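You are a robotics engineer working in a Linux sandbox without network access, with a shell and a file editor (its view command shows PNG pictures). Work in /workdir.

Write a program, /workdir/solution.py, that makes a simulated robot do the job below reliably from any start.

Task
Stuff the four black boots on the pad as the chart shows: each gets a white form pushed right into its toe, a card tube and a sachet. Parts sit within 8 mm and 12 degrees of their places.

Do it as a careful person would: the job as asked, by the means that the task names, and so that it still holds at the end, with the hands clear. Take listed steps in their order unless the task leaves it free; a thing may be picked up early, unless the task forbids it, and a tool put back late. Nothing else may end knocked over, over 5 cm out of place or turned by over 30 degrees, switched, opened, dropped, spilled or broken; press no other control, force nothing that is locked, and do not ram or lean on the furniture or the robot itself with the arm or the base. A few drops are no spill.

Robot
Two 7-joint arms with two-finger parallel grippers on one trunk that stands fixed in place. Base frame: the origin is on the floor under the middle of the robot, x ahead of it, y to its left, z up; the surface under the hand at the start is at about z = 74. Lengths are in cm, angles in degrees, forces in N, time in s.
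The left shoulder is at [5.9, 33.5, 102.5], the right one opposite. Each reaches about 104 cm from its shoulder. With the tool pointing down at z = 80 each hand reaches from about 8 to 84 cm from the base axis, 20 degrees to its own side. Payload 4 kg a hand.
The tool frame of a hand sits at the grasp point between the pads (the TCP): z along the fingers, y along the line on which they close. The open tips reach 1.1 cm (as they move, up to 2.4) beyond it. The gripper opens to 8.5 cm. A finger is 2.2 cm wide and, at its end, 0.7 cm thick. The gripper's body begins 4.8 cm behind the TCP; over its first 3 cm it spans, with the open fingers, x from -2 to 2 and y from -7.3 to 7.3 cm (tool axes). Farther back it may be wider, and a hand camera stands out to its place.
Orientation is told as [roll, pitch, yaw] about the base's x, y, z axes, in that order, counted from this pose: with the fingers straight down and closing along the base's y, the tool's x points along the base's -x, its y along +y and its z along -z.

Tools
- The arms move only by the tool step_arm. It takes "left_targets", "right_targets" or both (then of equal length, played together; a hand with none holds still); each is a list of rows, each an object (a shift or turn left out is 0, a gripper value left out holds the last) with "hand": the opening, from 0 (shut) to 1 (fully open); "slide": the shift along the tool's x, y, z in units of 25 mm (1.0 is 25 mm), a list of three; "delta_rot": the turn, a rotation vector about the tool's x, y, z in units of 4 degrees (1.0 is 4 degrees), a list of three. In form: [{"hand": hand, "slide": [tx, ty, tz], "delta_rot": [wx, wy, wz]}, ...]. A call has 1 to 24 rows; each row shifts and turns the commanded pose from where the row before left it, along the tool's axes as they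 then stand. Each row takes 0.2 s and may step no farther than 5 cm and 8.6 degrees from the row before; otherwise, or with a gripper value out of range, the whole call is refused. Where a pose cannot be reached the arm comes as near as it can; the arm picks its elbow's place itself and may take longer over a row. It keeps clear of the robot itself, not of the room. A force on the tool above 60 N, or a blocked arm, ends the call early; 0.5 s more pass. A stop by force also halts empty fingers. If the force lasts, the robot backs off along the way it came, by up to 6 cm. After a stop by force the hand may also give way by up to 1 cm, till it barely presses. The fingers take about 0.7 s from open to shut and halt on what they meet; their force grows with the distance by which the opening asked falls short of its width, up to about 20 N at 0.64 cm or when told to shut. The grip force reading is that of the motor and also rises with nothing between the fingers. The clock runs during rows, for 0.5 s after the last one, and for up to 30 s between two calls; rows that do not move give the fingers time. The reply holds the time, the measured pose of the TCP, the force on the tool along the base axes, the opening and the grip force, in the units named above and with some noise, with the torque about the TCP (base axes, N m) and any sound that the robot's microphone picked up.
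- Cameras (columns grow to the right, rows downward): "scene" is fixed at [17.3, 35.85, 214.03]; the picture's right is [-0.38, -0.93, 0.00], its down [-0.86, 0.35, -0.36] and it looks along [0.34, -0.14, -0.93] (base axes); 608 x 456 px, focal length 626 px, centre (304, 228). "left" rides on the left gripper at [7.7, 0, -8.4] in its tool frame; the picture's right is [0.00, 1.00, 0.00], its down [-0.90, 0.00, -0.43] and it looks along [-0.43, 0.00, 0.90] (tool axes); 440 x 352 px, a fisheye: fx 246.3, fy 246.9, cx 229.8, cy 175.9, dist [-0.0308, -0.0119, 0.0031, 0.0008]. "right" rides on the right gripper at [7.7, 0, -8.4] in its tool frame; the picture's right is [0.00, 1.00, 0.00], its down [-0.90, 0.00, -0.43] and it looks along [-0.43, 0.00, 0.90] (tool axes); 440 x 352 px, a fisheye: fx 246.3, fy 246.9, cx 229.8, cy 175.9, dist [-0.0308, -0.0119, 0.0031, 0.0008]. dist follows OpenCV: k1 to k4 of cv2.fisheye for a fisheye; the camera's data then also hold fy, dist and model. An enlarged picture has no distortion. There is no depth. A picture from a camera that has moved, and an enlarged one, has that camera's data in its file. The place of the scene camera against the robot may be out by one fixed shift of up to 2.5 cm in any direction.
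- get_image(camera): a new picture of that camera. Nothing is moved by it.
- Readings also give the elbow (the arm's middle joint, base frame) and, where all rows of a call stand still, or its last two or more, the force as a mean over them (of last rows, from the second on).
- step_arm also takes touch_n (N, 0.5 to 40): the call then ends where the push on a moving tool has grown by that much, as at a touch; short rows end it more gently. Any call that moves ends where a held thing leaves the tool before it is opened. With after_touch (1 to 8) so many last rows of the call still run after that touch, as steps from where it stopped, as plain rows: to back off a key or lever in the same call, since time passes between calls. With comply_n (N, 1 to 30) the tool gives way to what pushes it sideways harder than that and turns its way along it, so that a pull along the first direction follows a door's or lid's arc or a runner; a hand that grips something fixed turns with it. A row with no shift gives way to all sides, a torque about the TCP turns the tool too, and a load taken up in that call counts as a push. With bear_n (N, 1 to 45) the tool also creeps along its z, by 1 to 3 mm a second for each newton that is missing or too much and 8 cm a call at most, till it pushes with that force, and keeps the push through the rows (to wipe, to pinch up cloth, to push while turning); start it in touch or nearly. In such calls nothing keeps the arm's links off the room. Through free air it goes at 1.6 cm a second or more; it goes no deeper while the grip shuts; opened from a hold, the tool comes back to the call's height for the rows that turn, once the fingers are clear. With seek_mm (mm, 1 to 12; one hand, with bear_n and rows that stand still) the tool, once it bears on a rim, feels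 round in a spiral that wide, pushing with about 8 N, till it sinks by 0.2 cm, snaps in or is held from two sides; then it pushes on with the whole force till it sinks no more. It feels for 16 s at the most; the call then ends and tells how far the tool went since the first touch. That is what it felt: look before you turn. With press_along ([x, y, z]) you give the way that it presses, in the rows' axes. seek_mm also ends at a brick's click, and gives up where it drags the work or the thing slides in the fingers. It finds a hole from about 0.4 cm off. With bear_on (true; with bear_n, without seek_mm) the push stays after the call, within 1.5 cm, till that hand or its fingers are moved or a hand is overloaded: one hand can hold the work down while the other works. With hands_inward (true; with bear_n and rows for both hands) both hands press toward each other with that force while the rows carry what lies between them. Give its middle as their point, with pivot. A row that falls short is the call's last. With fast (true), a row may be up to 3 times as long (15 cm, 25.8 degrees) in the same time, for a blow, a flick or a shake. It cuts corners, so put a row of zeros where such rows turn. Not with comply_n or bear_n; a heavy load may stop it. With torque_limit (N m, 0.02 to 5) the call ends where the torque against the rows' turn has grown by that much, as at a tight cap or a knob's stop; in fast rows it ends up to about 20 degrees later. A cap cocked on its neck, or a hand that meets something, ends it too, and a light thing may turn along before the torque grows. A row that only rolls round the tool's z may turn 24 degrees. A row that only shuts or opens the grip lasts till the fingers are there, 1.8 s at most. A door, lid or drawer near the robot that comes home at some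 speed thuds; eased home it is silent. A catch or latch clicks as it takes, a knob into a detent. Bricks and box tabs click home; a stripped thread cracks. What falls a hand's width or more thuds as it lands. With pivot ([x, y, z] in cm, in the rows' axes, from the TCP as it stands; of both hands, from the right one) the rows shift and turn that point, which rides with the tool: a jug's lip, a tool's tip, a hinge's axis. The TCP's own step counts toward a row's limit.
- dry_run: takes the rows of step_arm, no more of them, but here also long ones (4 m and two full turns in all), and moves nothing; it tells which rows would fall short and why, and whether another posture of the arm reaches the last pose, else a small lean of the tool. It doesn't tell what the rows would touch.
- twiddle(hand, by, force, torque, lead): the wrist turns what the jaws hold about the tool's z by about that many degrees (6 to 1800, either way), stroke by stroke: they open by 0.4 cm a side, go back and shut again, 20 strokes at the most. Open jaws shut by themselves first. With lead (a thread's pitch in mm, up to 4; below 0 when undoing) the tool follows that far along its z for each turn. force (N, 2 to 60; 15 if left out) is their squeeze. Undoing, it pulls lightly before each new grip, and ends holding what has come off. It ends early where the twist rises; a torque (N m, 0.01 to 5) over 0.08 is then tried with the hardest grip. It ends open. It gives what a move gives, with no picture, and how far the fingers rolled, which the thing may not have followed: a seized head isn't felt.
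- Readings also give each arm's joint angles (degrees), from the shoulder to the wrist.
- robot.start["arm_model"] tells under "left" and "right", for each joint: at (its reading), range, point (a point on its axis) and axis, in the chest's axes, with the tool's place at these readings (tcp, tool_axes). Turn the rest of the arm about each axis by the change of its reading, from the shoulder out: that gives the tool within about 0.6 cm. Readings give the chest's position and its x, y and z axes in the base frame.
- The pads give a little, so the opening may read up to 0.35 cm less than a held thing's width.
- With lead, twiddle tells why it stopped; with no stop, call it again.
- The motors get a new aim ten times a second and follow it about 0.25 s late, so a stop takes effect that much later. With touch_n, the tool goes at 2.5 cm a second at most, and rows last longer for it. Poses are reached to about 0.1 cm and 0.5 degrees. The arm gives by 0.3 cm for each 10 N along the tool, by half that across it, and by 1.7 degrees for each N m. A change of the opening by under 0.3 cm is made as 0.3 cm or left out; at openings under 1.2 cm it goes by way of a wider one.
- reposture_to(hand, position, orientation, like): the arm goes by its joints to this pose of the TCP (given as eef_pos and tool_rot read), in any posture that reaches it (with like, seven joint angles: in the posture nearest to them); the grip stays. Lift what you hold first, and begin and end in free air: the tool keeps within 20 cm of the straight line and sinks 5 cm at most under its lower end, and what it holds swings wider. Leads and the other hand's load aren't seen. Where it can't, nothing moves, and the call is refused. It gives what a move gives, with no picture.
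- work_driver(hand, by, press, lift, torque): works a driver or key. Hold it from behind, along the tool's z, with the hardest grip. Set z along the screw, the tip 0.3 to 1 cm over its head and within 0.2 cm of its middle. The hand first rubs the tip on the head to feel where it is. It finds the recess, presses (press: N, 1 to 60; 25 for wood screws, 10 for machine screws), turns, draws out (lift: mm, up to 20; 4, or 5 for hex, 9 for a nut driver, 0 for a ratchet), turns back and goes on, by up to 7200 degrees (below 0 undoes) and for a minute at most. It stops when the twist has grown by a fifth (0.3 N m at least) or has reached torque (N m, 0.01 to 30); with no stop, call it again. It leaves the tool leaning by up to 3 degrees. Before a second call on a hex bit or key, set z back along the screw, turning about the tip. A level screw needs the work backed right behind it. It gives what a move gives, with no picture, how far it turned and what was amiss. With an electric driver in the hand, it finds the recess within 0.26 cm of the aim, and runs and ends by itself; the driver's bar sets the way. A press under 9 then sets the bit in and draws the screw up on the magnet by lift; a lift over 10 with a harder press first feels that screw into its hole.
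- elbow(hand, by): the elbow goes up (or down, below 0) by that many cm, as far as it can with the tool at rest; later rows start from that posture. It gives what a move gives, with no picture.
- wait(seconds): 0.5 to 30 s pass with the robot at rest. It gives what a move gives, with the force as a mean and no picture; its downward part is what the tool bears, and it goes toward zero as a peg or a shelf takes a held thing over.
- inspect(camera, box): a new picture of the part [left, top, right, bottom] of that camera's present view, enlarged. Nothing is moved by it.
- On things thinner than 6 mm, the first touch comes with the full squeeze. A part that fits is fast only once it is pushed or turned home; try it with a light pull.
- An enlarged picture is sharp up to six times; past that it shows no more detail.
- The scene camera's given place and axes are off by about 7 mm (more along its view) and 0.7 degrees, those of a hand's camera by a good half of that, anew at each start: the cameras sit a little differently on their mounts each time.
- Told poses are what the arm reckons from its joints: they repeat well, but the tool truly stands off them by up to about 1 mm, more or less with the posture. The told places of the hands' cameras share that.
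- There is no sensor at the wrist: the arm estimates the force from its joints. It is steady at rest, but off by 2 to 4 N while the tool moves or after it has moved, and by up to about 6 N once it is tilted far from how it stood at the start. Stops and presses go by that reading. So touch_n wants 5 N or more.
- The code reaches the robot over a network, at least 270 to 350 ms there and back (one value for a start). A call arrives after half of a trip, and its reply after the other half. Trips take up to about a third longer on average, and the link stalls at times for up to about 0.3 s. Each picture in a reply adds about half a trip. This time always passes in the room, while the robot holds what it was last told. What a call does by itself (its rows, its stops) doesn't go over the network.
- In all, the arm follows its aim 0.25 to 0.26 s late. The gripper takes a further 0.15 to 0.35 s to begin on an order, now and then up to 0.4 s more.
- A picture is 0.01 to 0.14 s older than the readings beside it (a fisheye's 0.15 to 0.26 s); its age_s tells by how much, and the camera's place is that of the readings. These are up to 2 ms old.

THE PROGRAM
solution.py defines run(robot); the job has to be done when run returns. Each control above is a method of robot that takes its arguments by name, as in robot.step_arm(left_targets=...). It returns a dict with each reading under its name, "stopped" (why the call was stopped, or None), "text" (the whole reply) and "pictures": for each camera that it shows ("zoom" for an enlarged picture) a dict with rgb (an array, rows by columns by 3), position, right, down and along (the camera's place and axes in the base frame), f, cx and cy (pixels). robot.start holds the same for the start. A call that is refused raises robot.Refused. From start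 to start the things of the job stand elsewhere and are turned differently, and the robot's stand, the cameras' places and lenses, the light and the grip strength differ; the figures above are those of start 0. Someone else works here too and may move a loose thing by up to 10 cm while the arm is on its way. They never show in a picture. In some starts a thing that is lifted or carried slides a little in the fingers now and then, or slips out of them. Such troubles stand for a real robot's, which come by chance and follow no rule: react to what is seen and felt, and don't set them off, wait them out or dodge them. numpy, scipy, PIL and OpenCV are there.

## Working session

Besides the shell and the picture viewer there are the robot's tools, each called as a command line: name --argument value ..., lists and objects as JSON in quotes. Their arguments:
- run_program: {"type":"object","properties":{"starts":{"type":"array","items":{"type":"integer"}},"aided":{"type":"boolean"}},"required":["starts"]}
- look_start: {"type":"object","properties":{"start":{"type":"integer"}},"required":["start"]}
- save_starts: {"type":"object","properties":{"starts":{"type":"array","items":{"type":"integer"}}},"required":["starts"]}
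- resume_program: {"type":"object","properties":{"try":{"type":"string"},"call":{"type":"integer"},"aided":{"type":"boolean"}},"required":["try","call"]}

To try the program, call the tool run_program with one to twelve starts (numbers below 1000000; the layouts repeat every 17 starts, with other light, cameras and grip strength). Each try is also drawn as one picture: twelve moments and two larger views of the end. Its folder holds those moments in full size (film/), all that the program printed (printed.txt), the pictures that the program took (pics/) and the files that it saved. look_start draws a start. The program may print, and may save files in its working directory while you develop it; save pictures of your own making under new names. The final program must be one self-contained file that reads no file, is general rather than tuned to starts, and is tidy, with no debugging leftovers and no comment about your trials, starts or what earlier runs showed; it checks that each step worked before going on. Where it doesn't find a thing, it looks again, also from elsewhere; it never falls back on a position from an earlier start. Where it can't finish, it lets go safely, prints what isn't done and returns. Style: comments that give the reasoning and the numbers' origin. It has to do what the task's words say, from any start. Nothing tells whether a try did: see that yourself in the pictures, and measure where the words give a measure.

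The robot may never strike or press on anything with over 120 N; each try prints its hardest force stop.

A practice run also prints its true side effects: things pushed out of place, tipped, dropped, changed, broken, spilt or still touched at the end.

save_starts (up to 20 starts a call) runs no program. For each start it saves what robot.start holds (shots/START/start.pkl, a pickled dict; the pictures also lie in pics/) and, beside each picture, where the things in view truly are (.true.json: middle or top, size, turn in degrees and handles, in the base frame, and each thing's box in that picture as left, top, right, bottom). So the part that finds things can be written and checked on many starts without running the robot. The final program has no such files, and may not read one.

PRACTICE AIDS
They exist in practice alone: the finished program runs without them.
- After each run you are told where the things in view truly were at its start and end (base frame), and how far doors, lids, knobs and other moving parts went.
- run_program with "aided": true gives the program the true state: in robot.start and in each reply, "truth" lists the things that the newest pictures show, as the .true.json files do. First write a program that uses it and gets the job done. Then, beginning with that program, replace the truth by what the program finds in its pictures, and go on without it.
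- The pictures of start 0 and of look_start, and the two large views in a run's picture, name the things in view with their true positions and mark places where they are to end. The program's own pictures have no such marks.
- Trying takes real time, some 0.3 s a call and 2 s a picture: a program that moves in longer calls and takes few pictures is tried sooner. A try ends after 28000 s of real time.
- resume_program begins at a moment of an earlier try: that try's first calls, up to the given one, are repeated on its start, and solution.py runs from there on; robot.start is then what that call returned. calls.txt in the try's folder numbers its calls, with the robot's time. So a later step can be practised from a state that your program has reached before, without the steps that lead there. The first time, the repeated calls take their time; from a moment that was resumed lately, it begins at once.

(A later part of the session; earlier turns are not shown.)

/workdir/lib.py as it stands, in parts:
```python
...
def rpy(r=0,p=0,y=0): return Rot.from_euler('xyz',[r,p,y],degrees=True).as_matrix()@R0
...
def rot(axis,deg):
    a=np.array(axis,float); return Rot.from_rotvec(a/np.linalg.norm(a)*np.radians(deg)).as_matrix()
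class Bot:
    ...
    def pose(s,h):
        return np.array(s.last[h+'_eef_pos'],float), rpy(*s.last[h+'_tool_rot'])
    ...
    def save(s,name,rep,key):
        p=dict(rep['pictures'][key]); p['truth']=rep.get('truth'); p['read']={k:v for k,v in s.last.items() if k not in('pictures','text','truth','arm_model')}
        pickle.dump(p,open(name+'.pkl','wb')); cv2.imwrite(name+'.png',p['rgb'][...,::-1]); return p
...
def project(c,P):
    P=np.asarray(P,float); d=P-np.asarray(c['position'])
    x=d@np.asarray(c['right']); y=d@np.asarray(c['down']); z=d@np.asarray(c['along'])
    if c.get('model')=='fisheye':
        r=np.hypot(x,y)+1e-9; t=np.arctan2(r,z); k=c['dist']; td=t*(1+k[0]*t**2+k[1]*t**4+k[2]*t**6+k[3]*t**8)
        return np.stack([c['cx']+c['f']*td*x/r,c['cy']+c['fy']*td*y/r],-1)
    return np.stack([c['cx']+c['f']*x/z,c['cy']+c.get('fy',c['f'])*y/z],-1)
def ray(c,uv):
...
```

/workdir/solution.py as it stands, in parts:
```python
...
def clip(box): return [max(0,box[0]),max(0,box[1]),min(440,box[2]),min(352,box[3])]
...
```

View /workdir/v/a.png

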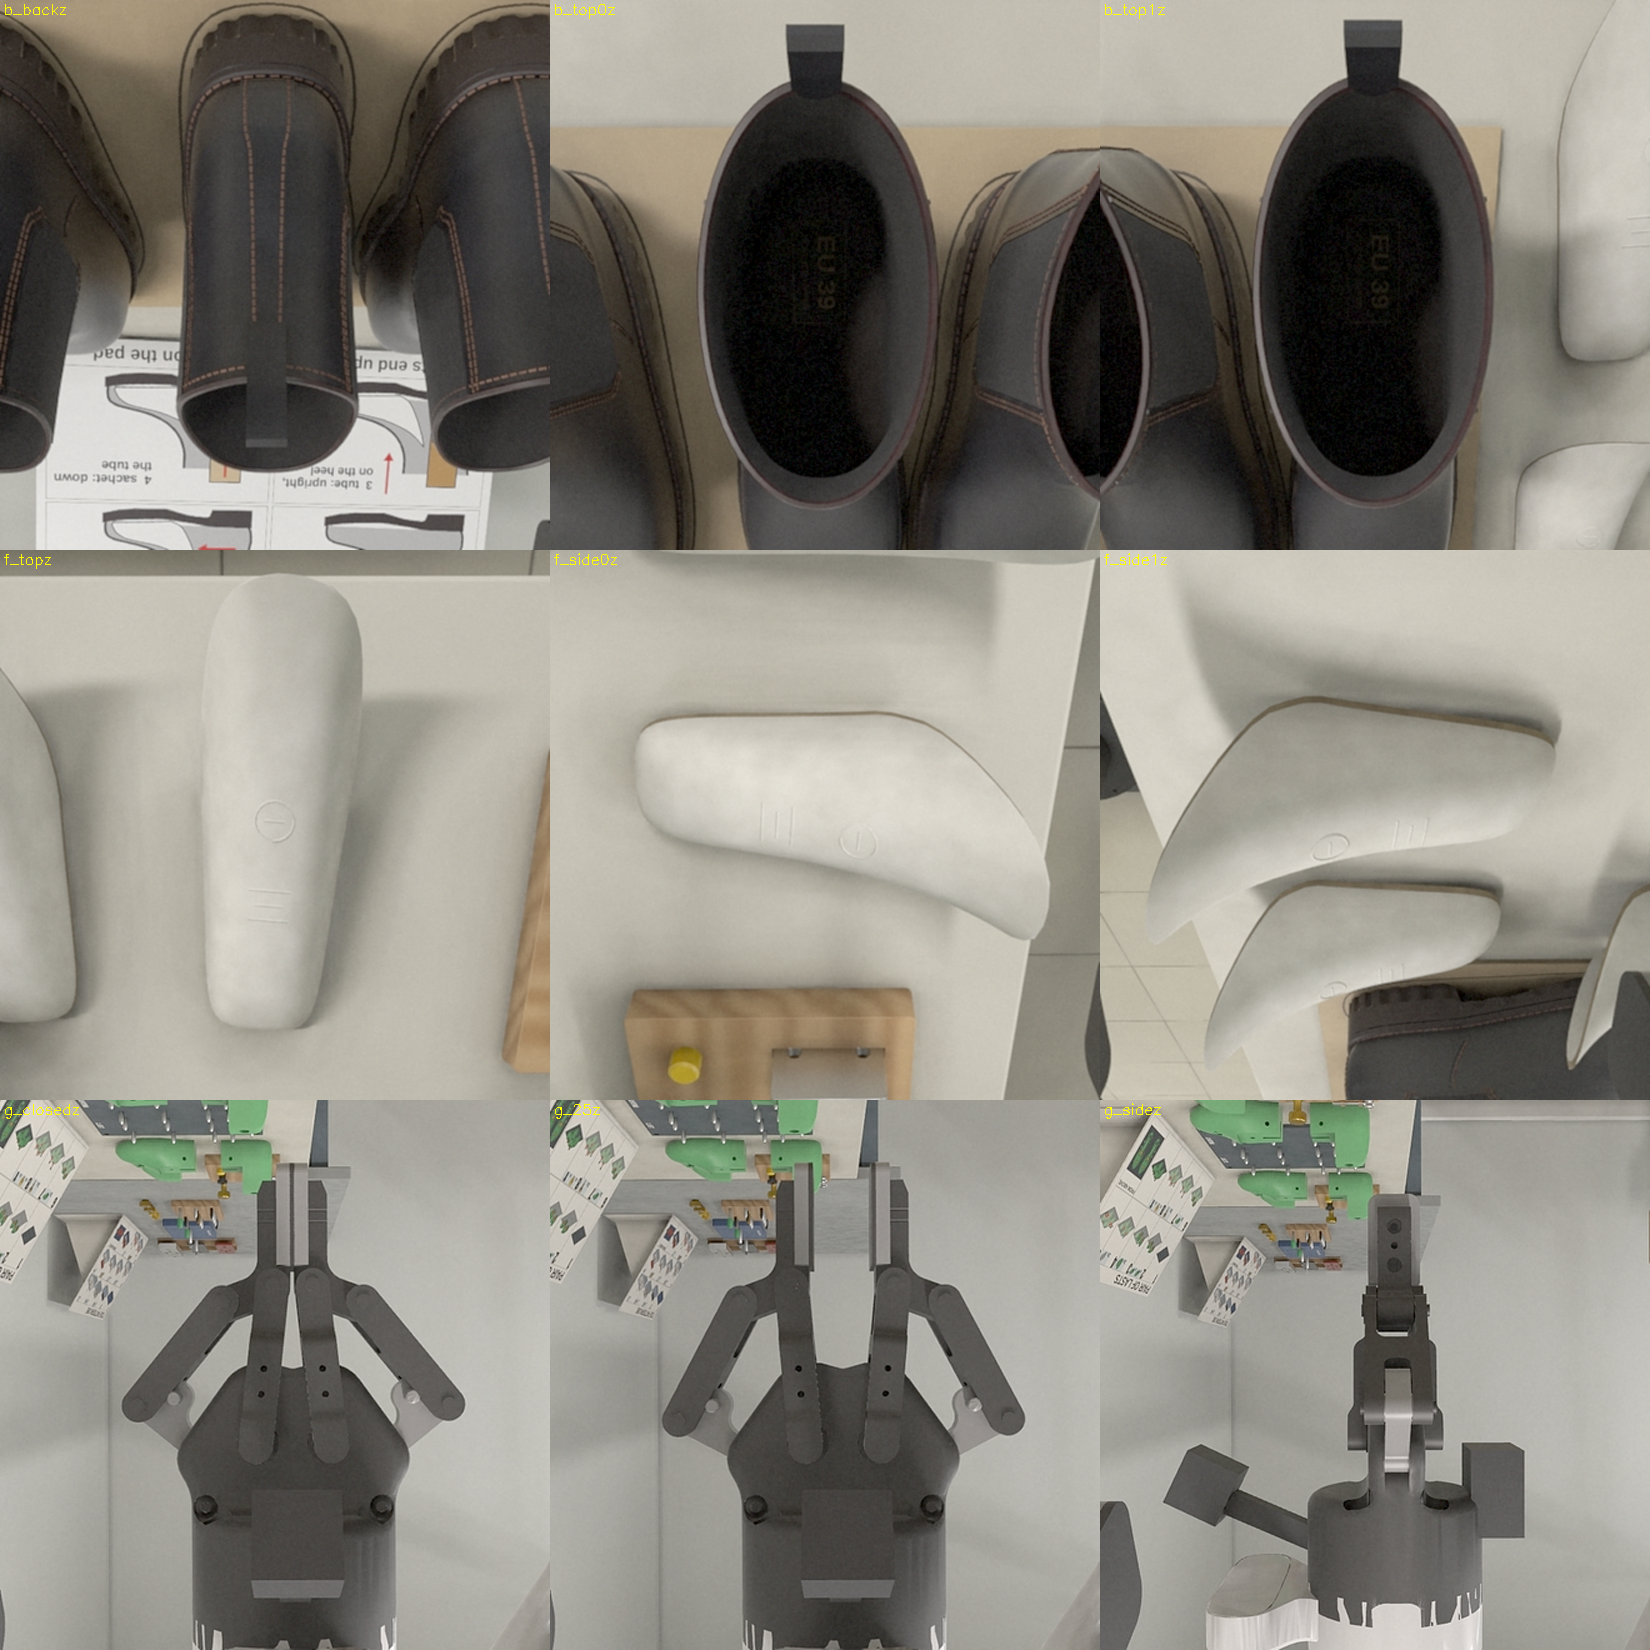

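```bash
cd /workdir; cat > grid.py <<'E'
from lib import *
def gridview(c,o,ex,ey,ur,vr,S=40,gamma=0.65,lines=True):
    o,ex,ey=[np.array(a,float) for a in (o,ex,ey)]
    W=int((ur[1]-ur[0])*S);H=int((vr[1]-vr[0])*S); g=np.mgrid[0:H,0:W]
    u=ur[0]+g[1]/S; v=vr[1]-g[0]/S
    uv=project(c,o+u[...,None]*ex+v[...,None]*ey).astype(np.float32)
    im=cv2.remap(np.ascontiguousarray(c['rgb'][...,::-1]),uv[...,0],uv[...,1],cv2.INTER_CUBIC)
    im=(255*(im/255.)**gamma).astype(np.uint8)
    if lines:
        ov=im.copy()
        for i in range(int(np.ceil(ur[0])),int(ur[1])+1):
            x=int(round((i-ur[0])*S)); cv2.line(ov,(x,0),(x,H),(255,200,0),1); cv2.putText(im,str(i),(x+2,12),0,0.4,(0,0,255));cv2.putText(ov,str(i),(x+2,12),0,0.4,(0,0,255))
        for j in range(int(np.ceil(vr[0])),int(vr[1])+1):
            y=int(round((vr[1]-j)*S)); cv2.line(ov,(0,y),(W,y),(255,200,0),1); cv2.putText(im,str(j),(2,y-2),0,0.4,(0,0,255));cv2.putText(ov,str(j),(2,y-2),0,0.4,(0,0,255))
        im=cv2.addWeighted(im,0.55,ov,0.45,0)
    return im
def L(p): return pickle.load(open(p+'.pkl','rb'))
if __name__=='__main__':
    d='runs/005_start0/'
    c=L(d+'g_closedz'); p=np.array(c['read']['left_eef_pos'])
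    a=gridview(c,p+[0,-1,0],[1,0,0],[0,0,1],(-8,8),(-4,14),S=45)
    c=L(d+'g_sidez'); p=np.array(c['read']['left_eef_pos'])
    b=gridview(c,p+[0,-1,0],[1,0,0],[0,0,1],(-8,11),(-4,14),S=45)
    cv2.imwrite('v/a.png',np.hstack([a,b]))
    a=gridview(L(d+'b_top0z'),[62.1,23.5,91.35],[0,-1,0],[1,0,0],(-5,5),(-15,1),S=60)
    b=gridview(L(d+'b_top1z'),[62.1,34.7,91.35],[0,-1,0],[1,0,0],(-5,5),(-15,1),S=60)
    cv2.imwrite('v/b.png',np.hstack([a,b]))
E
python3 grid.py
```

```text
(no output)
```

View /workdir/v/a.png

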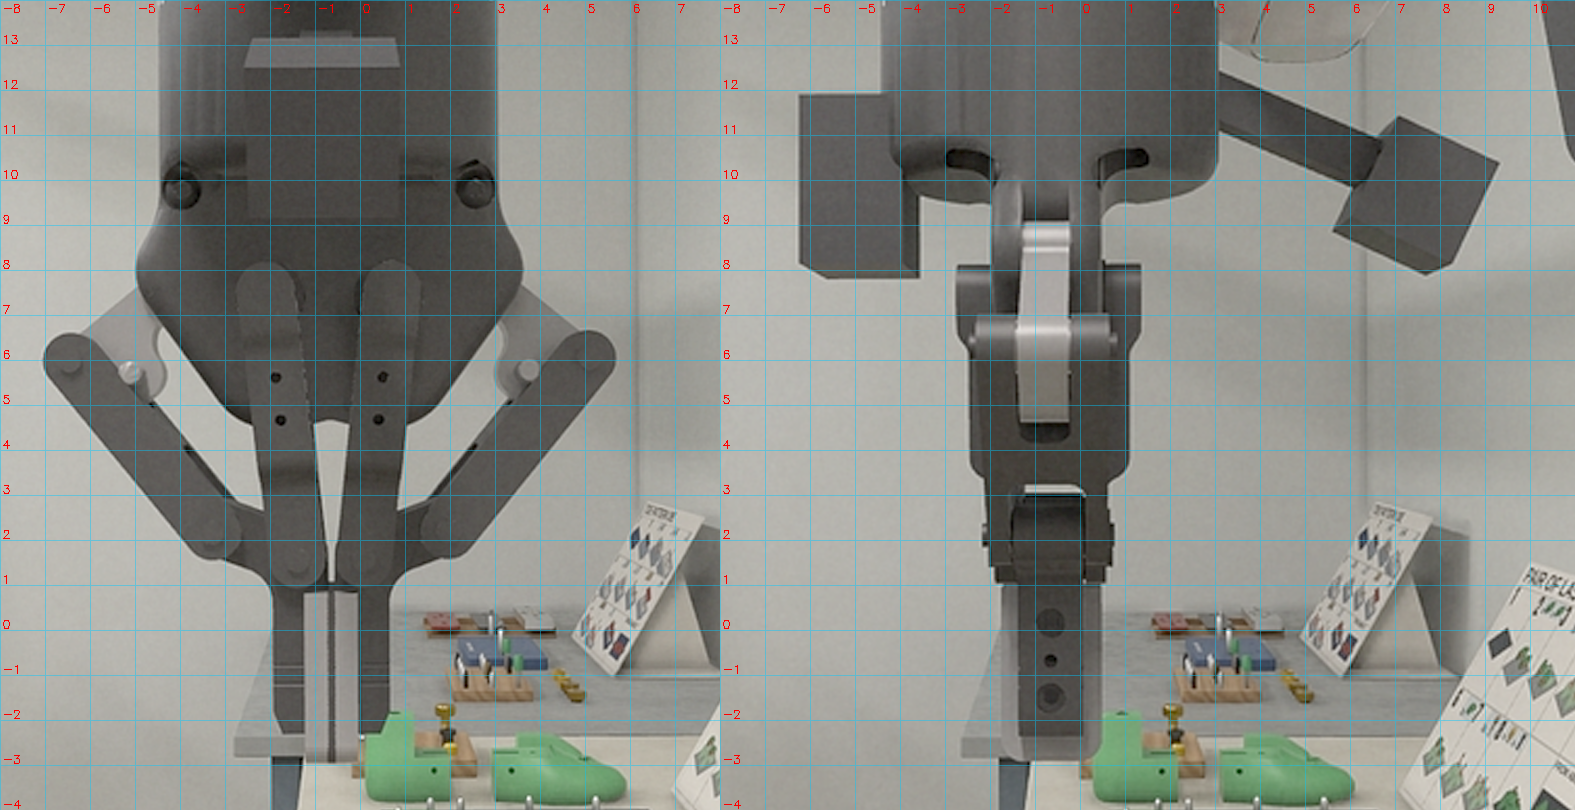

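View /workdir/v/b.png

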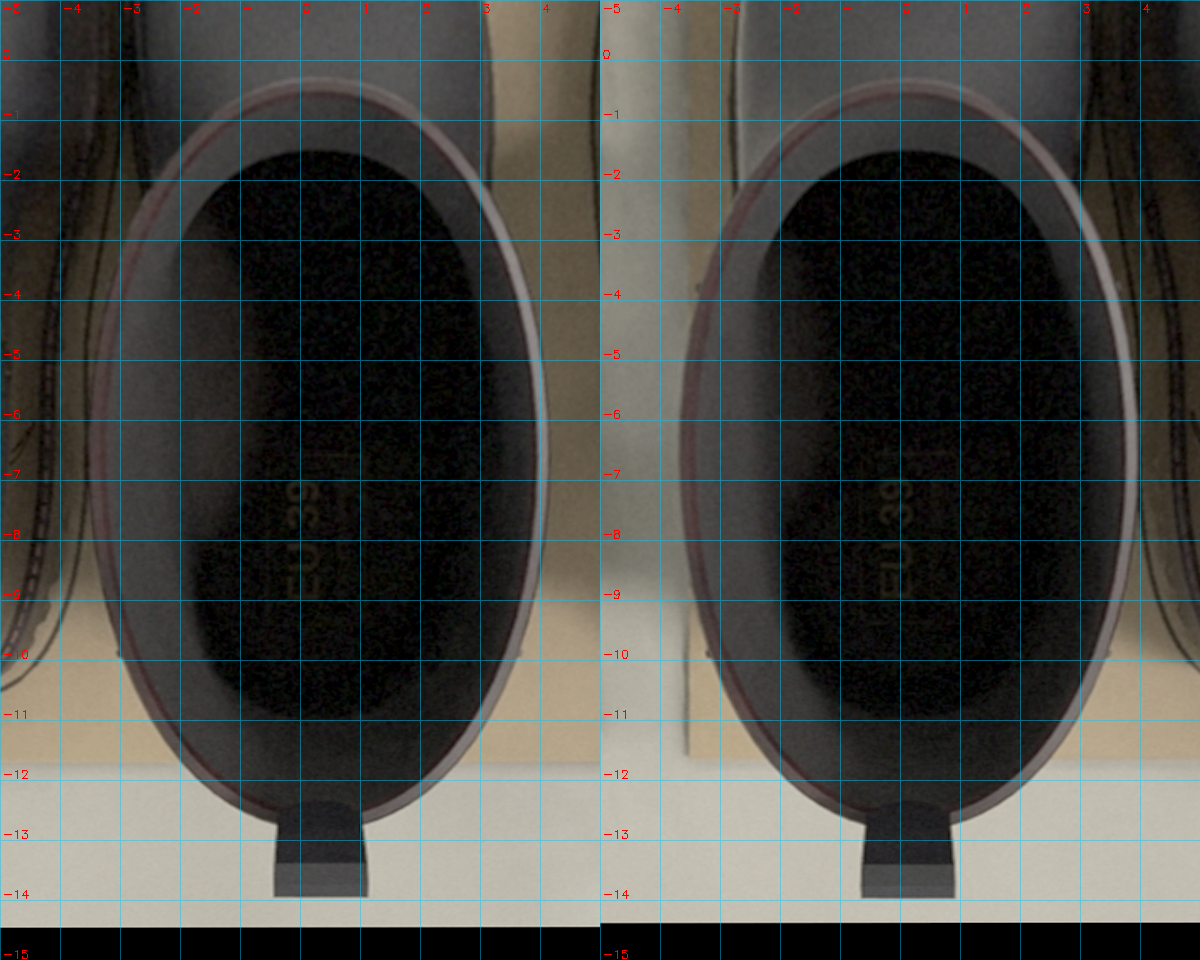

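```bash
cd /workdir; cat > ba.py <<'E'
from lib import *
from grid import L
from scipy.optimize import least_squares
import glob,itertools
def corrected(c,x):
    """x: shift (cm) and rotvec (deg) in the camera's own axes"""
    A=np.stack([c['right'],c['down'],c['along']],1); A=Rot.from_matrix(A).as_matrix()
    B=A@Rot.from_rotvec(np.radians(x[3:])).as_matrix()
    d=dict(c); d.update(position=c['position']+A@x[:3],right=B[:,0],down=B[:,1],along=B[:,2]); return d
def feats(c):
    g=cv2.cvtColor(c['rgb'],cv2.COLOR_RGB2GRAY); g=cv2.resize(g,None,fx=2,fy=2,interpolation=cv2.INTER_CUBIC)
    k,d=cv2.SIFT_create(contrastThreshold=0.02,enable_precise_upscale=True).detectAndCompute(g,None)
    return (np.array([p.pt for p in k])+.5)/2-.5,d
def calibrate(cs,verbose=True):
    F=[feats(c) for c in cs]; M=[]
    for i,j in itertools.combinations(range(len(cs)),2):
        base=cs[j]['position']-cs[i]['position']
        if np.linalg.norm(base)<3: continue
        m=[a for a,b in cv2.BFMatcher().knnMatch(F[i][1],F[j][1],k=2) if a.distance<0.7*b.distance]
        if len(m)<5: continue
        A=F[i][0][[a.queryIdx for a in m]];B=F[j][0][[a.trainIdx for a in m]]
        keep=np.linalg.norm(A-B,axis=1)>3
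        M.append((i,j,A[keep],B[keep]))
    def res(x,M):
        C=[corrected(c,x) for c in cs]; out=[]
        for i,j,A,B in M:
            a,b=ray(C[i],A),ray(C[j],B); t=C[j]['position']-C[i]['position']
            na,nb=np.cross(t,a),np.cross(t,b)
            out.append(246*(na*b).sum(1)/np.sqrt((na**2).sum(1)+(nb**2).sum(1)))
        return out
    x=np.zeros(6)
    for thr in (6,2,1):
        r=res(x,M); M2=[(i,j,A[abs(e)<thr],B[abs(e)<thr]) for (i,j,A,B),e in zip(M,r)]
        s=least_squares(lambda x:np.r_[np.concatenate(res(x,M2)),x/0.4],x,loss='soft_l1',f_scale=0.3); x=s.x
        if verbose: print(thr,len(s.fun),x.round(3),np.median(abs(s.fun)).round(3),np.sqrt(np.diag(np.linalg.inv(s.jac.T@s.jac))).round(3)*0.3)
    return x
if __name__=='__main__':
    fs=[f[:-4] for f in glob.glob('runs/00[345]_start0/*.pkl')]
    cs=[L(f) for f in fs]
    cs=[c for c,f in zip(cs,fs) if c.get('model')=='fisheye' and '/g_' not in f]
    print(len(cs)); calibrate(cs)
    calibrate(cs[::2]);calibrate(cs[1::2])
E
python3 ba.py
```

```text
19
6 3284 [ 0.108  0.049 -0.137 -0.229  0.419  0.117] 0.264 [0.0195 0.0219 0.009  0.0207 0.0129 0.0093]
2 2853 [ 0.151  0.048 -0.135 -0.218  0.422  0.128] 0.218 [0.0186 0.0213 0.009  0.0204 0.0129 0.0093]
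1 2629 [ 0.169  0.078 -0.138 -0.207  0.413  0.125] 0.197 [0.0186 0.0207 0.009  0.0201 0.0129 0.0093]
6 751 [ 0.154  0.044 -0.082 -0.131  0.408  0.138] 0.294 [0.0348 0.0444 0.03   0.0405 0.0333 0.0279]
2 655 [ 0.173  0.056 -0.08  -0.108  0.427  0.102] 0.251 [0.0345 0.0444 0.03   0.0408 0.0333 0.0279]
1 599 [ 0.176  0.068 -0.078 -0.118  0.418  0.117] 0.22 [0.0345 0.0465 0.0303 0.0441 0.0333 0.0279]
6 600 [ 0.015  0.082 -0.126 -0.327  0.32   0.121] 0.261 [0.1212 0.0444 0.0162 0.0456 0.0321 0.018 ]
2 510 [ 0.012  0.063 -0.128 -0.308  0.355  0.126] 0.195 [0.1206 0.0444 0.0159 0.0447 0.0315 0.0174]
1 465 [ 0.007  0.059 -0.134 -0.287  0.366  0.126] 0.176 [0.12   0.0447 0.0159 0.0444 0.0315 0.0174]
```

```bash
cd /workdir; cat > formfit.py <<'E'
from lib import *
from grid import L,gridview
from ba import corrected
from scipy.interpolate import PchipInterpolator as PI
X0=np.array([0.17,0.07,-0.14,-0.2,0.41,0.12])
def corr_zoom(c,x):
    # the enlarged picture's axes are turned against the camera's; apply the same rigid correction
    R=rpy(*c['read']['left_tool_rot']); Ct=np.array([[0,1,0],[-0.902,0,-0.4315],[-0.4315,0,0.902]]).T
    A=R@Rot.from_matrix(Ct).as_matrix(); W=Rot.from_rotvec(A@np.radians(x[3:])).as_matrix()
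    d=dict(c); d.update(position=c['position']+A@x[:3],right=W@c['right'],down=W@c['down'],along=W@c['along']); return d
names=['runs/005_start0/f_topz','runs/005_start0/f_side0z','runs/005_start0/f_side1z','runs/004_start0/f_backz','runs/004_start0/f_back2z','runs/004_start0/f_topz']
cams=[corr_zoom(L(n),X0) for n in names]
if __name__=='__main__':
    for c in cams: print(c['position'],c['along'],c['f'],c['cx'],c['cy'])
    ims=[cv2.resize(c['rgb'][...,::-1],None,fx=1.4,fy=1.4,interpolation=cv2.INTER_CUBIC) for c in cams]
    ex=rot([0,0,1],-5)@[1,0,0]; ey=np.cross([0,0,1],ex)
    a=gridview(cams[0],[50.6,61.2,74],ex,ey,(-11,10),(-5,5),S=50,gamma=1.3)
    b=gridview(cams[2],[50.6,61.2,74],ex,[0,0,1],(-11,10),(-3,11),S=50,gamma=1.0)
    cv2.imwrite('v/a.png',np.vstack([a,b]))
E
python3 formfit.py
```

```text
[ 50.33245661  61.2197266  108.56680194] [ 0.43524265  0.00725166 -0.90025824] 513.0 219.2 490.3
[ 50.3902734   44.97823514 105.05637925] [-0.00625212  0.51499212 -0.85718716] 623.5 222.2 216.5
[50.68024787 84.70071151 96.13933968] [ 0.00434638 -0.8071741  -0.5902648 ] 576.2 216.3 236.3
[24.75033393 61.36063685 82.04642785] [ 0.99193724  0.0047727  -0.12655335] 570.4 217.9 214.2
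[29.91463009 61.44990362 98.08651598] [ 0.73664522  0.00685369 -0.67631993] 571.6 223.4 219.6
[ 46.01554155  57.54957777 114.47290578] [ 0.23307834  0.01245831 -0.97243115] 503.6 154.6 285.5
```

View /workdir/v/a.png

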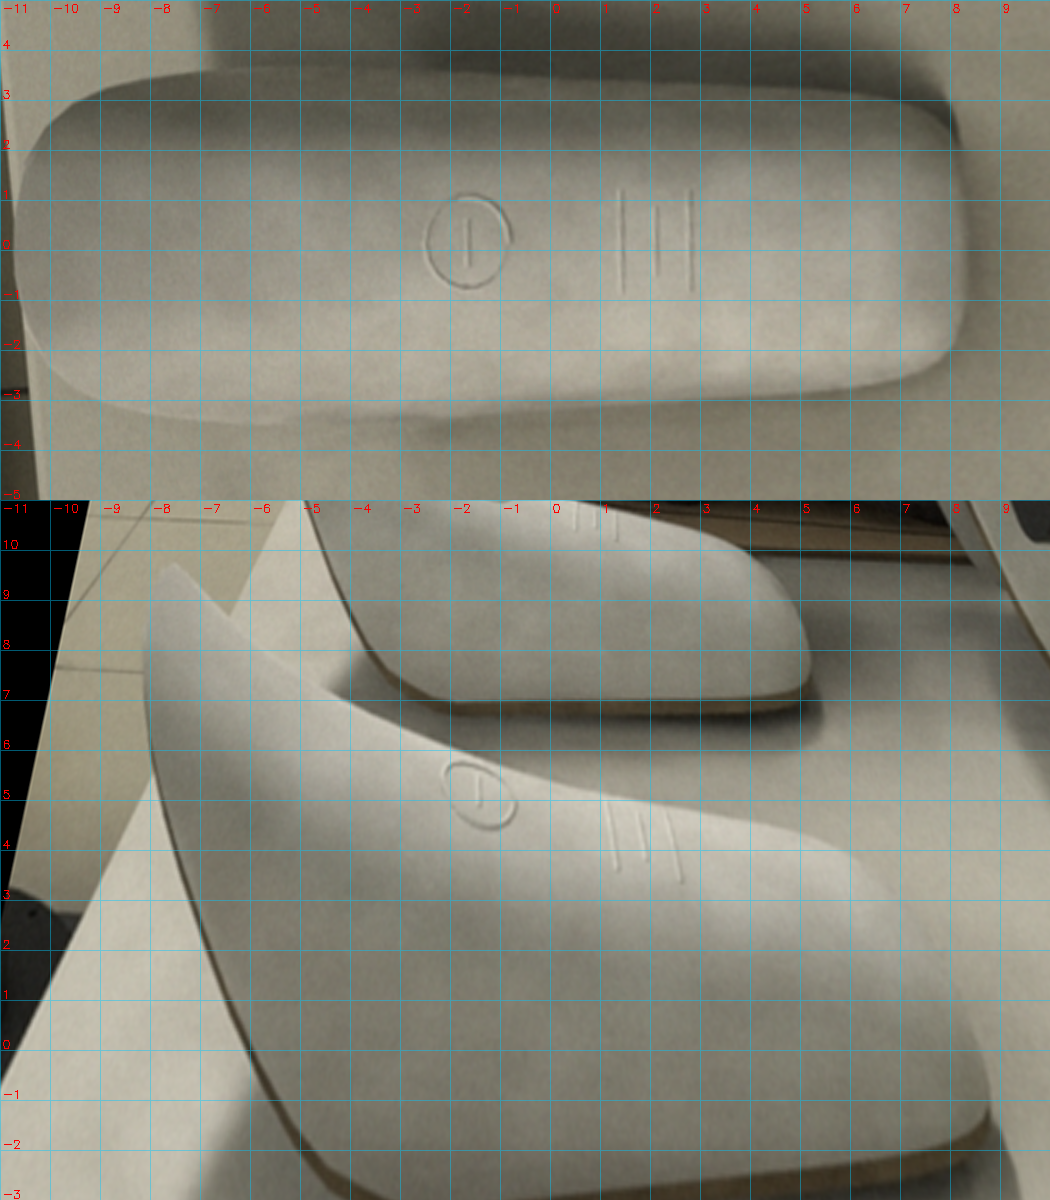

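```bash
cd /workdir; cat > formfit2.py <<'E'
from formfit import *
from scipy.optimize import least_squares
from scipy.ndimage import map_coordinates, distance_transform_edt, gaussian_filter
def flat(p):
    p=np.array(p,float)-[12,-1.1]; a=np.radians(2.2)
    return np.stack([p[:,0]*np.cos(a)+p[:,1]*np.sin(a)-2.8,p[:,1]*np.cos(a)-p[:,0]*np.sin(a)],1)
ridge=flat([(6.85,8.35),(8,7.05),(9,6.15),(10,5.45),(11,4.9),(12,4.5),(13,4.05),(14,3.7),(15,3.4),(17,3.0),(19,2.55),(20,2.3),(21,1.8),(21.8,1.2),(22.3,0.4),(22.65,-0.3)])
cut=flat([(6.85,8.35),(7.2,6.8),(7.6,5.3),(8,4.2),(9,1.9),(9.8,0.4),(10.2,0),(11,-0.6),(12,-1.1)])[::-1]
print(ridge.round(2).tolist(),cut.round(2).tolist())
WX=np.array([-7.7,-5,-2.8,1,5,6.5,7.4,7.9])
def surface(p,nx=70,nt=61):
    w=PI(WX,p[:8]); h=PI(ridge[:,0],ridge[:,1]+np.interp(ridge[:,0],[-7.6,-5,0,5,7.8],p[10:15])); 
    t=np.linspace(0,np.pi,nt)[None,:]; s=np.sin(np.linspace(0,np.pi/2,nx))[:,None]
    x0=np.full((1,nt),-5.)
    def sec(x):
        n=np.interp(x,[-7,7],p[8:10])
        return w(x)*np.sign(np.cos(t))*np.abs(np.cos(t))**(2/n),h(x)*np.abs(np.sin(t))**(2/n)
    cx=cut[:,0]+np.interp(cut[:,1],[0,2,6,9.6],p[15:19])
    for _ in range(30): x0=0.5*x0+0.5*np.interp(sec(x0)[1],cut[:,1],cx)
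    x=x0+(7.85-x0)*s; y,z=sec(x)
    return np.stack([x,y,z],-1)
def mask(c,S,pose,K=3):
    P=S@rot([0,0,1],pose[2]).T+[pose[0],pose[1],74]
    uv=(project(c,P)+.5)*K-.5; m=np.zeros((440*K,440*K),np.uint8)
    q=np.stack([uv[:-1,:-1],uv[1:,:-1],uv[1:,1:],uv[:-1,1:]],2).reshape(-1,4,2)
    for a in np.round(q*16).astype(np.int32): cv2.fillConvexPoly(m,a,1,shift=4)
    cv2.fillPoly(m,[np.round(uv[-1]*16).astype(np.int32)],1,shift=4)
    return m
def overlay(p,pose,pts=None):
    S=surface(p); ims=[]
    for k,c in enumerate(cams):
        im=cv2.resize(c['rgb'][...,::-1],None,fx=3,fy=3,interpolation=cv2.INTER_CUBIC); m=mask(c,S,pose)
        cs,_=cv2.findContours(m,cv2.RETR_LIST,cv2.CHAIN_APPROX_NONE)
        for a in cs:
            for q in a[::9,0]: cv2.circle(im,tuple(int(v) for v in q),2,(0,0,255),-1)
        ims.append(cv2.resize(im,None,fx=.45,fy=.45,interpolation=cv2.INTER_AREA))
    cv2.imwrite('v/a.png',np.vstack([np.hstack(ims[:3]),np.hstack(ims[3:])]))
p0=np.array([3.2,3.4,3.4,3.15,2.85,2.75,2.4,1.6, 2.6,2.8, 0,0,0,0,0, 0,0,0,0.])
if __name__=='__main__':
    overlay(p0,[50.6,61.3,-5])
E
python3 formfit2.py
```

```text
[[-7.58, 9.64], [-6.48, 8.3], [-5.52, 7.36], [-4.55, 6.62], [-3.57, 6.03], [-2.59, 5.6], [-1.6, 5.11], [-0.62, 4.72], [0.37, 4.38], [2.35, 3.91], [4.33, 3.38], [5.32, 3.09], [6.3, 2.55], [7.08, 1.92], [7.55, 1.1], [7.87, 0.39]] [[-2.8, 0.0], [-3.78, 0.54], [-4.56, 1.17], [-4.94, 1.58], [-5.68, 3.11], [-6.59, 5.45], [-6.95, 6.56], [-7.29, 8.08], [-7.58, 9.64]]
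```

View /workdir/v/a.png

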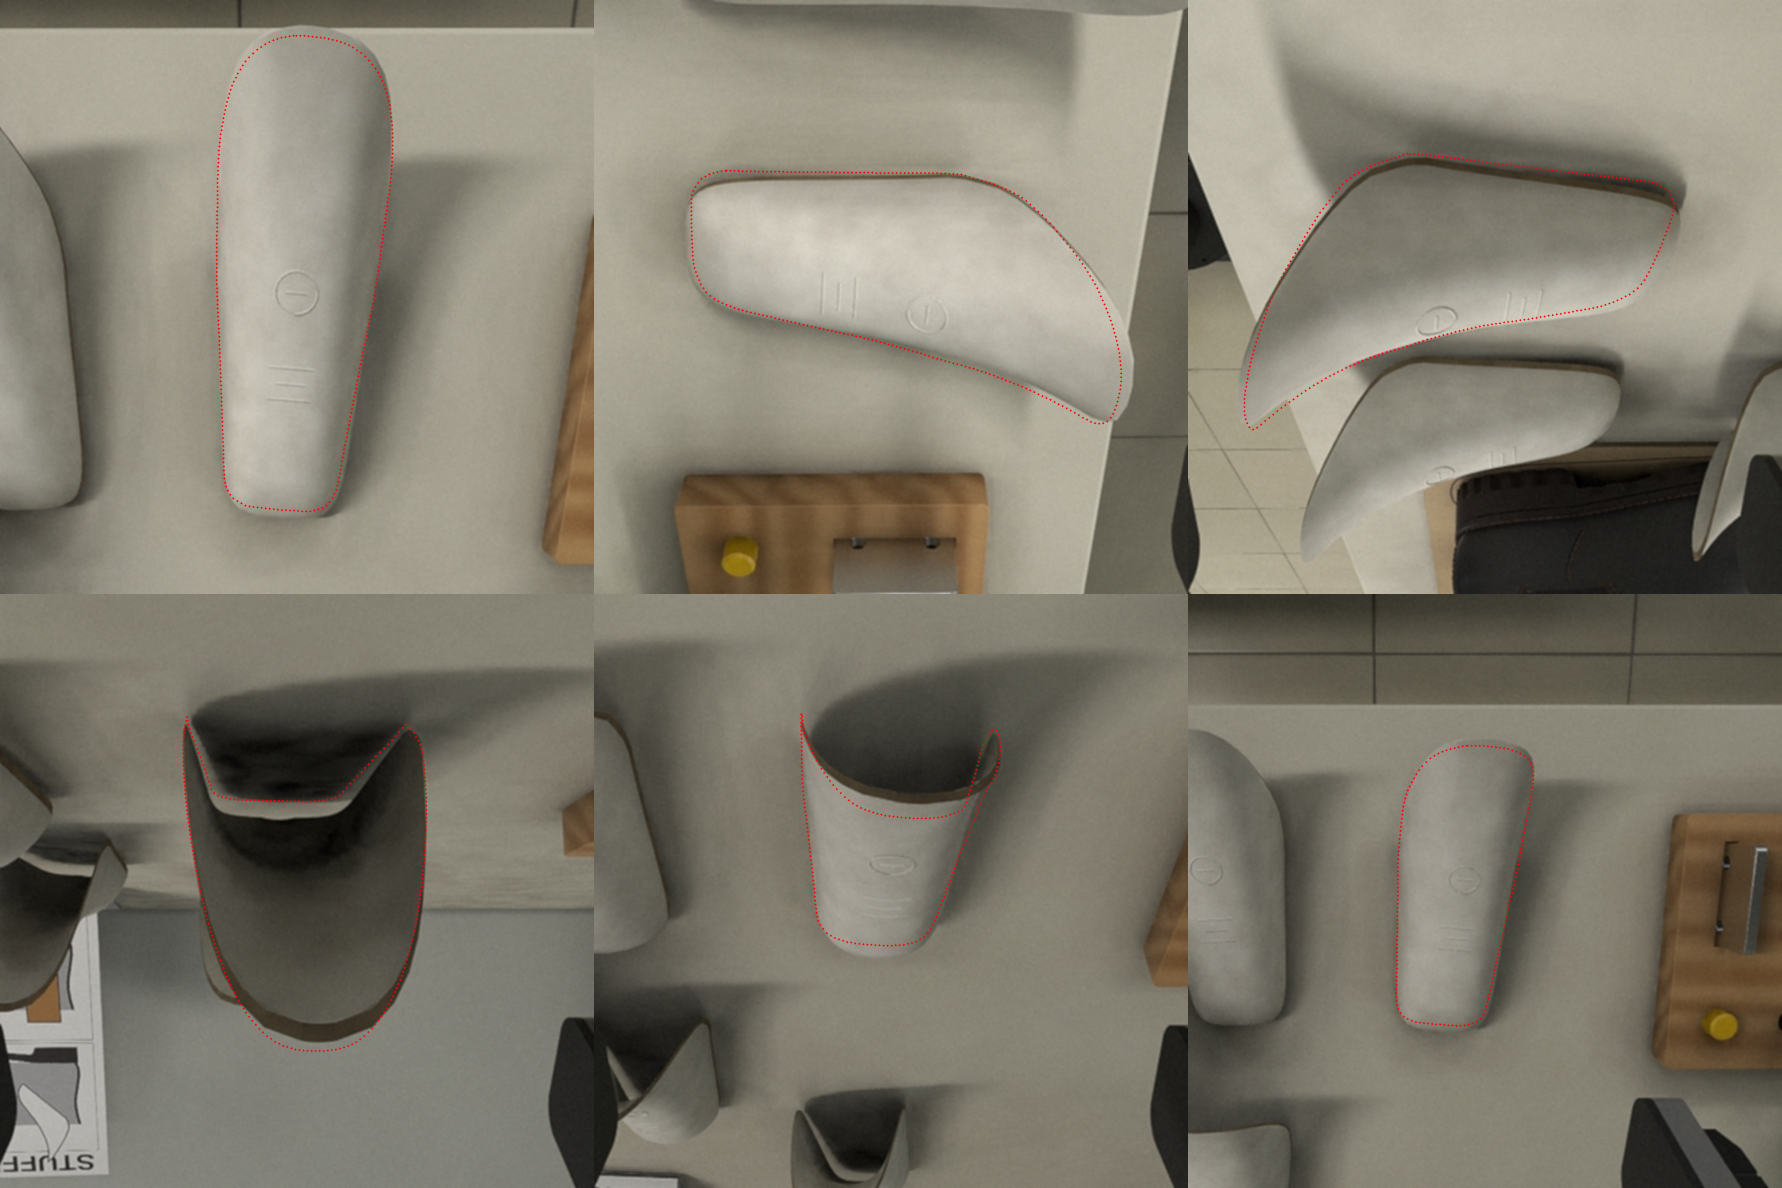

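```bash
cd /workdir; cat > formfit3.py <<'E'
from formfit import *
from scipy.optimize import least_squares
from scipy.ndimage import map_coordinates, gaussian_filter
RX=np.array([-8.2,-7,-5.5,-4,-2,0,2.5,5,6.5,7.4,7.9]); RH=np.array([9.6,8.3,6.9,6.0,5.25,4.6,4.1,3.5,2.8,1.8,0.7])
WX=np.array([-8.2,-5,-2.8,1,5,6.5,7.4,7.9]); WW=np.array([3.2,3.4,3.4,3.15,2.85,2.75,2.4,1.6])
CZ=np.array([0,0.5,1.2,3,5.5,7.5,9.5]); CX=np.array([-2.9,-3.9,-4.7,-5.8,-6.9,-7.5,-8.0])
p0=np.r_[RH,WW,CX,2.6,2.8,0.0,0.4,7.9,50.6,61.3,-5]
def surface(p,nx=50,nt=41):
    h=PI(RX,p[:11]); w=PI(WX,p[11:19]); cx=PI(CZ,p[19:26]); n0,n1,b0,b1,tip=p[26:31]
    t=np.linspace(0,np.pi,nt)[None,:]; t=t-0.4*np.sin(2*t)*0.8; s=np.sin(np.linspace(0,np.pi/2,nx))[:,None]
    def sec(x):
        n=np.interp(x,[-7,7],[n0,n1]); b=np.interp(x,[-2.9,7.9],[b0,b1])
        return w(x)*np.sign(np.cos(t))*np.abs(np.cos(t))**(2/n),b+(h(x)-b)*np.abs(np.sin(t))**(2/n)
    x0=np.full((1,nt),-5.)
    for _ in range(25): x0=0.5*x0+0.5*cx(sec(x0)[1])
    x=x0+(7.9-x0)*s; y,z=sec(x)
    x=x+(tip-7.9)*np.clip((x-3)/4.9,0,1)
    return np.stack([x,y,z],-1)
def world(p): return surface(p)@rot([0,0,1],p[33]).T+[p[31],p[32],74]
def contour(c,P,K=3):
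    uv=project(c,P); m=np.zeros((440*K,440*K),np.uint8); U=(uv+.5)*K-.5
    q=np.stack([U[:-1,:-1],U[1:,:-1],U[1:,1:],U[:-1,1:]],2).reshape(-1,4,2)
    for a in np.round(q*16).astype(np.int32): cv2.fillConvexPoly(m,a,1,shift=4)
    d=cv2.distanceTransform(m,cv2.DIST_L2,5); g=gaussian_filter(m.astype(float),3); gy,gx=np.gradient(g)
    F=U.reshape(-1,2); on=np.where(map_coordinates(d,F[:,::-1].T,order=1)<1.6)[0]
    n=-np.stack([map_coordinates(gx,F[on,::-1].T,order=1),map_coordinates(gy,F[on,::-1].T,order=1)],1)
    ok=np.linalg.norm(n,axis=1)>0.08; on=on[ok]; n=n[ok]/np.linalg.norm(n[ok],axis=1,keepdims=True)
    _,u=np.unique(np.round(F[on]/14).astype(int),axis=0,return_index=True)
    return on[u],n[u]
p=p0.copy()
for rng in (9,6,4,3,2.5):
    P=world(p); obs=[]
    for c in cams:
        idx,n=contour(c,P); uv=project(c,P.reshape(-1,3)[idx]); s=np.arange(-rng,rng+.01,.25)
        im=gaussian_filter(c['rgb'].astype(float),(0.8,0.8,0))
        Q=uv[:,None]+s[None,:,None]*n[:,None]
        val=lambda Q:np.stack([map_coordinates(im[...,k],[Q[...,1],Q[...,0]],order=1) for k in range(3)],-1)
        g=np.linalg.norm(val(Q+.7*n[:,None])-val(Q-.7*n[:,None]),axis=-1)
        j=g.argmax(1); ok=(j>0)&(j<len(s)-1)&(g.max(1)>5)
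        obs.append((idx[ok],n[ok],(uv+s[j][:,None]*n)[ok]))
    def res(p):
        P=world(p).reshape(-1,3)
        return np.r_[np.concatenate([((project(c,P[i])-q)*n).sum(1) for c,(i,n,q) in zip(cams,obs)]),(p-p0)*3]
    s=least_squares(res,p,loss='soft_l1',f_scale=0.7,diff_step=1e-3,max_nfev=15); p=s.x; print(rng,len(s.fun),np.median(abs(s.fun)))
np.set_printoptions(suppress=True,linewidth=200)
print(p[:11].round(2),p[11:19].round(2),p[19:26].round(2),p[26:].round(2),sep='\n'); np.save('formp.npy',p)
P=world(p); ims=[]
for c in cams:
    im=cv2.resize(c['rgb'][...,::-1],None,fx=1.35,fy=1.35,interpolation=cv2.INTER_CUBIC); idx,n=contour(c,P)
    for q in np.r_[project(c,P.reshape(-1,3)[idx]),project(c,P[0])]: cv2.circle(im,tuple(int(round((v+.5)*1.35-.5)) for v in q),1,(0,0,255),-1)
    ims.append(im)
cv2.imwrite('v/a.png',np.vstack([np.hstack(ims[:3]),np.hstack(ims[3:])]))
S=surface(p); np.save('formS.npy',S); print(S[0,:21].round(2)); print(S.reshape(-1,3).min(0),S.reshape(-1,3).max(0))
E
python3 formfit3.py
```

```text
9 748 0.8825706978714932
6 737 0.7216549452458527
4 720 0.6565143793741798
3 688 0.47637815317117727
2.5 665 0.44957798928367654
[9.49 8.64 7.2  6.48 5.74 5.12 4.66 4.23 3.39 2.6  0.78]
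[4.19 3.48 3.39 3.15 2.92 2.71 2.3  1.56]
[-2.7  -3.5  -4.48 -5.63 -6.72 -7.57 -8.11]
[ 2.05  1.4   0.2   1.25  7.79 50.79 61.33 -4.51]
[[-3.03  3.4   0.2 ]
 [-3.25  3.41  0.34]
 [-3.5   3.42  0.5 ]
 [-3.8   3.42  0.69]
 [-4.15  3.41  0.93]
 [-4.48  3.41  1.21]
 [-4.76  3.39  1.53]
 [-5.03  3.36  1.91]
 [-5.29  3.32  2.35]
 [-5.56  3.27  2.86]
 [-5.86  3.2   3.47]
 [-6.18  3.11  4.18]
 [-6.5   2.99  4.97]
 [-6.87  2.83  5.83]
 [-7.25  2.62  6.68]
 [-7.55  2.34  7.45]
 [-7.76  1.98  8.12]
 [-7.92  1.56  8.68]
 [-8.02  1.08  9.09]
 [-8.08  0.56  9.34]
 [-8.1   0.    9.43]]
[-8.09545854 -3.41637891  0.20242072] [7.79481394 3.41637891 9.42765152]/workdir/formfit3.py:13: RuntimeWarning: overflow encountered in power
  return w(x)*np.sign(np.cos(t))*np.abs(np.cos(t))**(2/n),b+(h(x)-b)*np.abs(np.sin(t))**(2/n)
/workdir/formfit3.py:13: RuntimeWarning: divide by zero encountered in power
  return w(x)*np.sign(np.cos(t))*np.abs(np.cos(t))**(2/n),b+(h(x)-b)*np.abs(np.sin(t))**(2/n)
/workdir/formfit3.py:19: RuntimeWarning: invalid value encountered in matmul
  def world(p): return surface(p)@rot([0,0,1],p[33]).T+[p[31],p[32],74]
```

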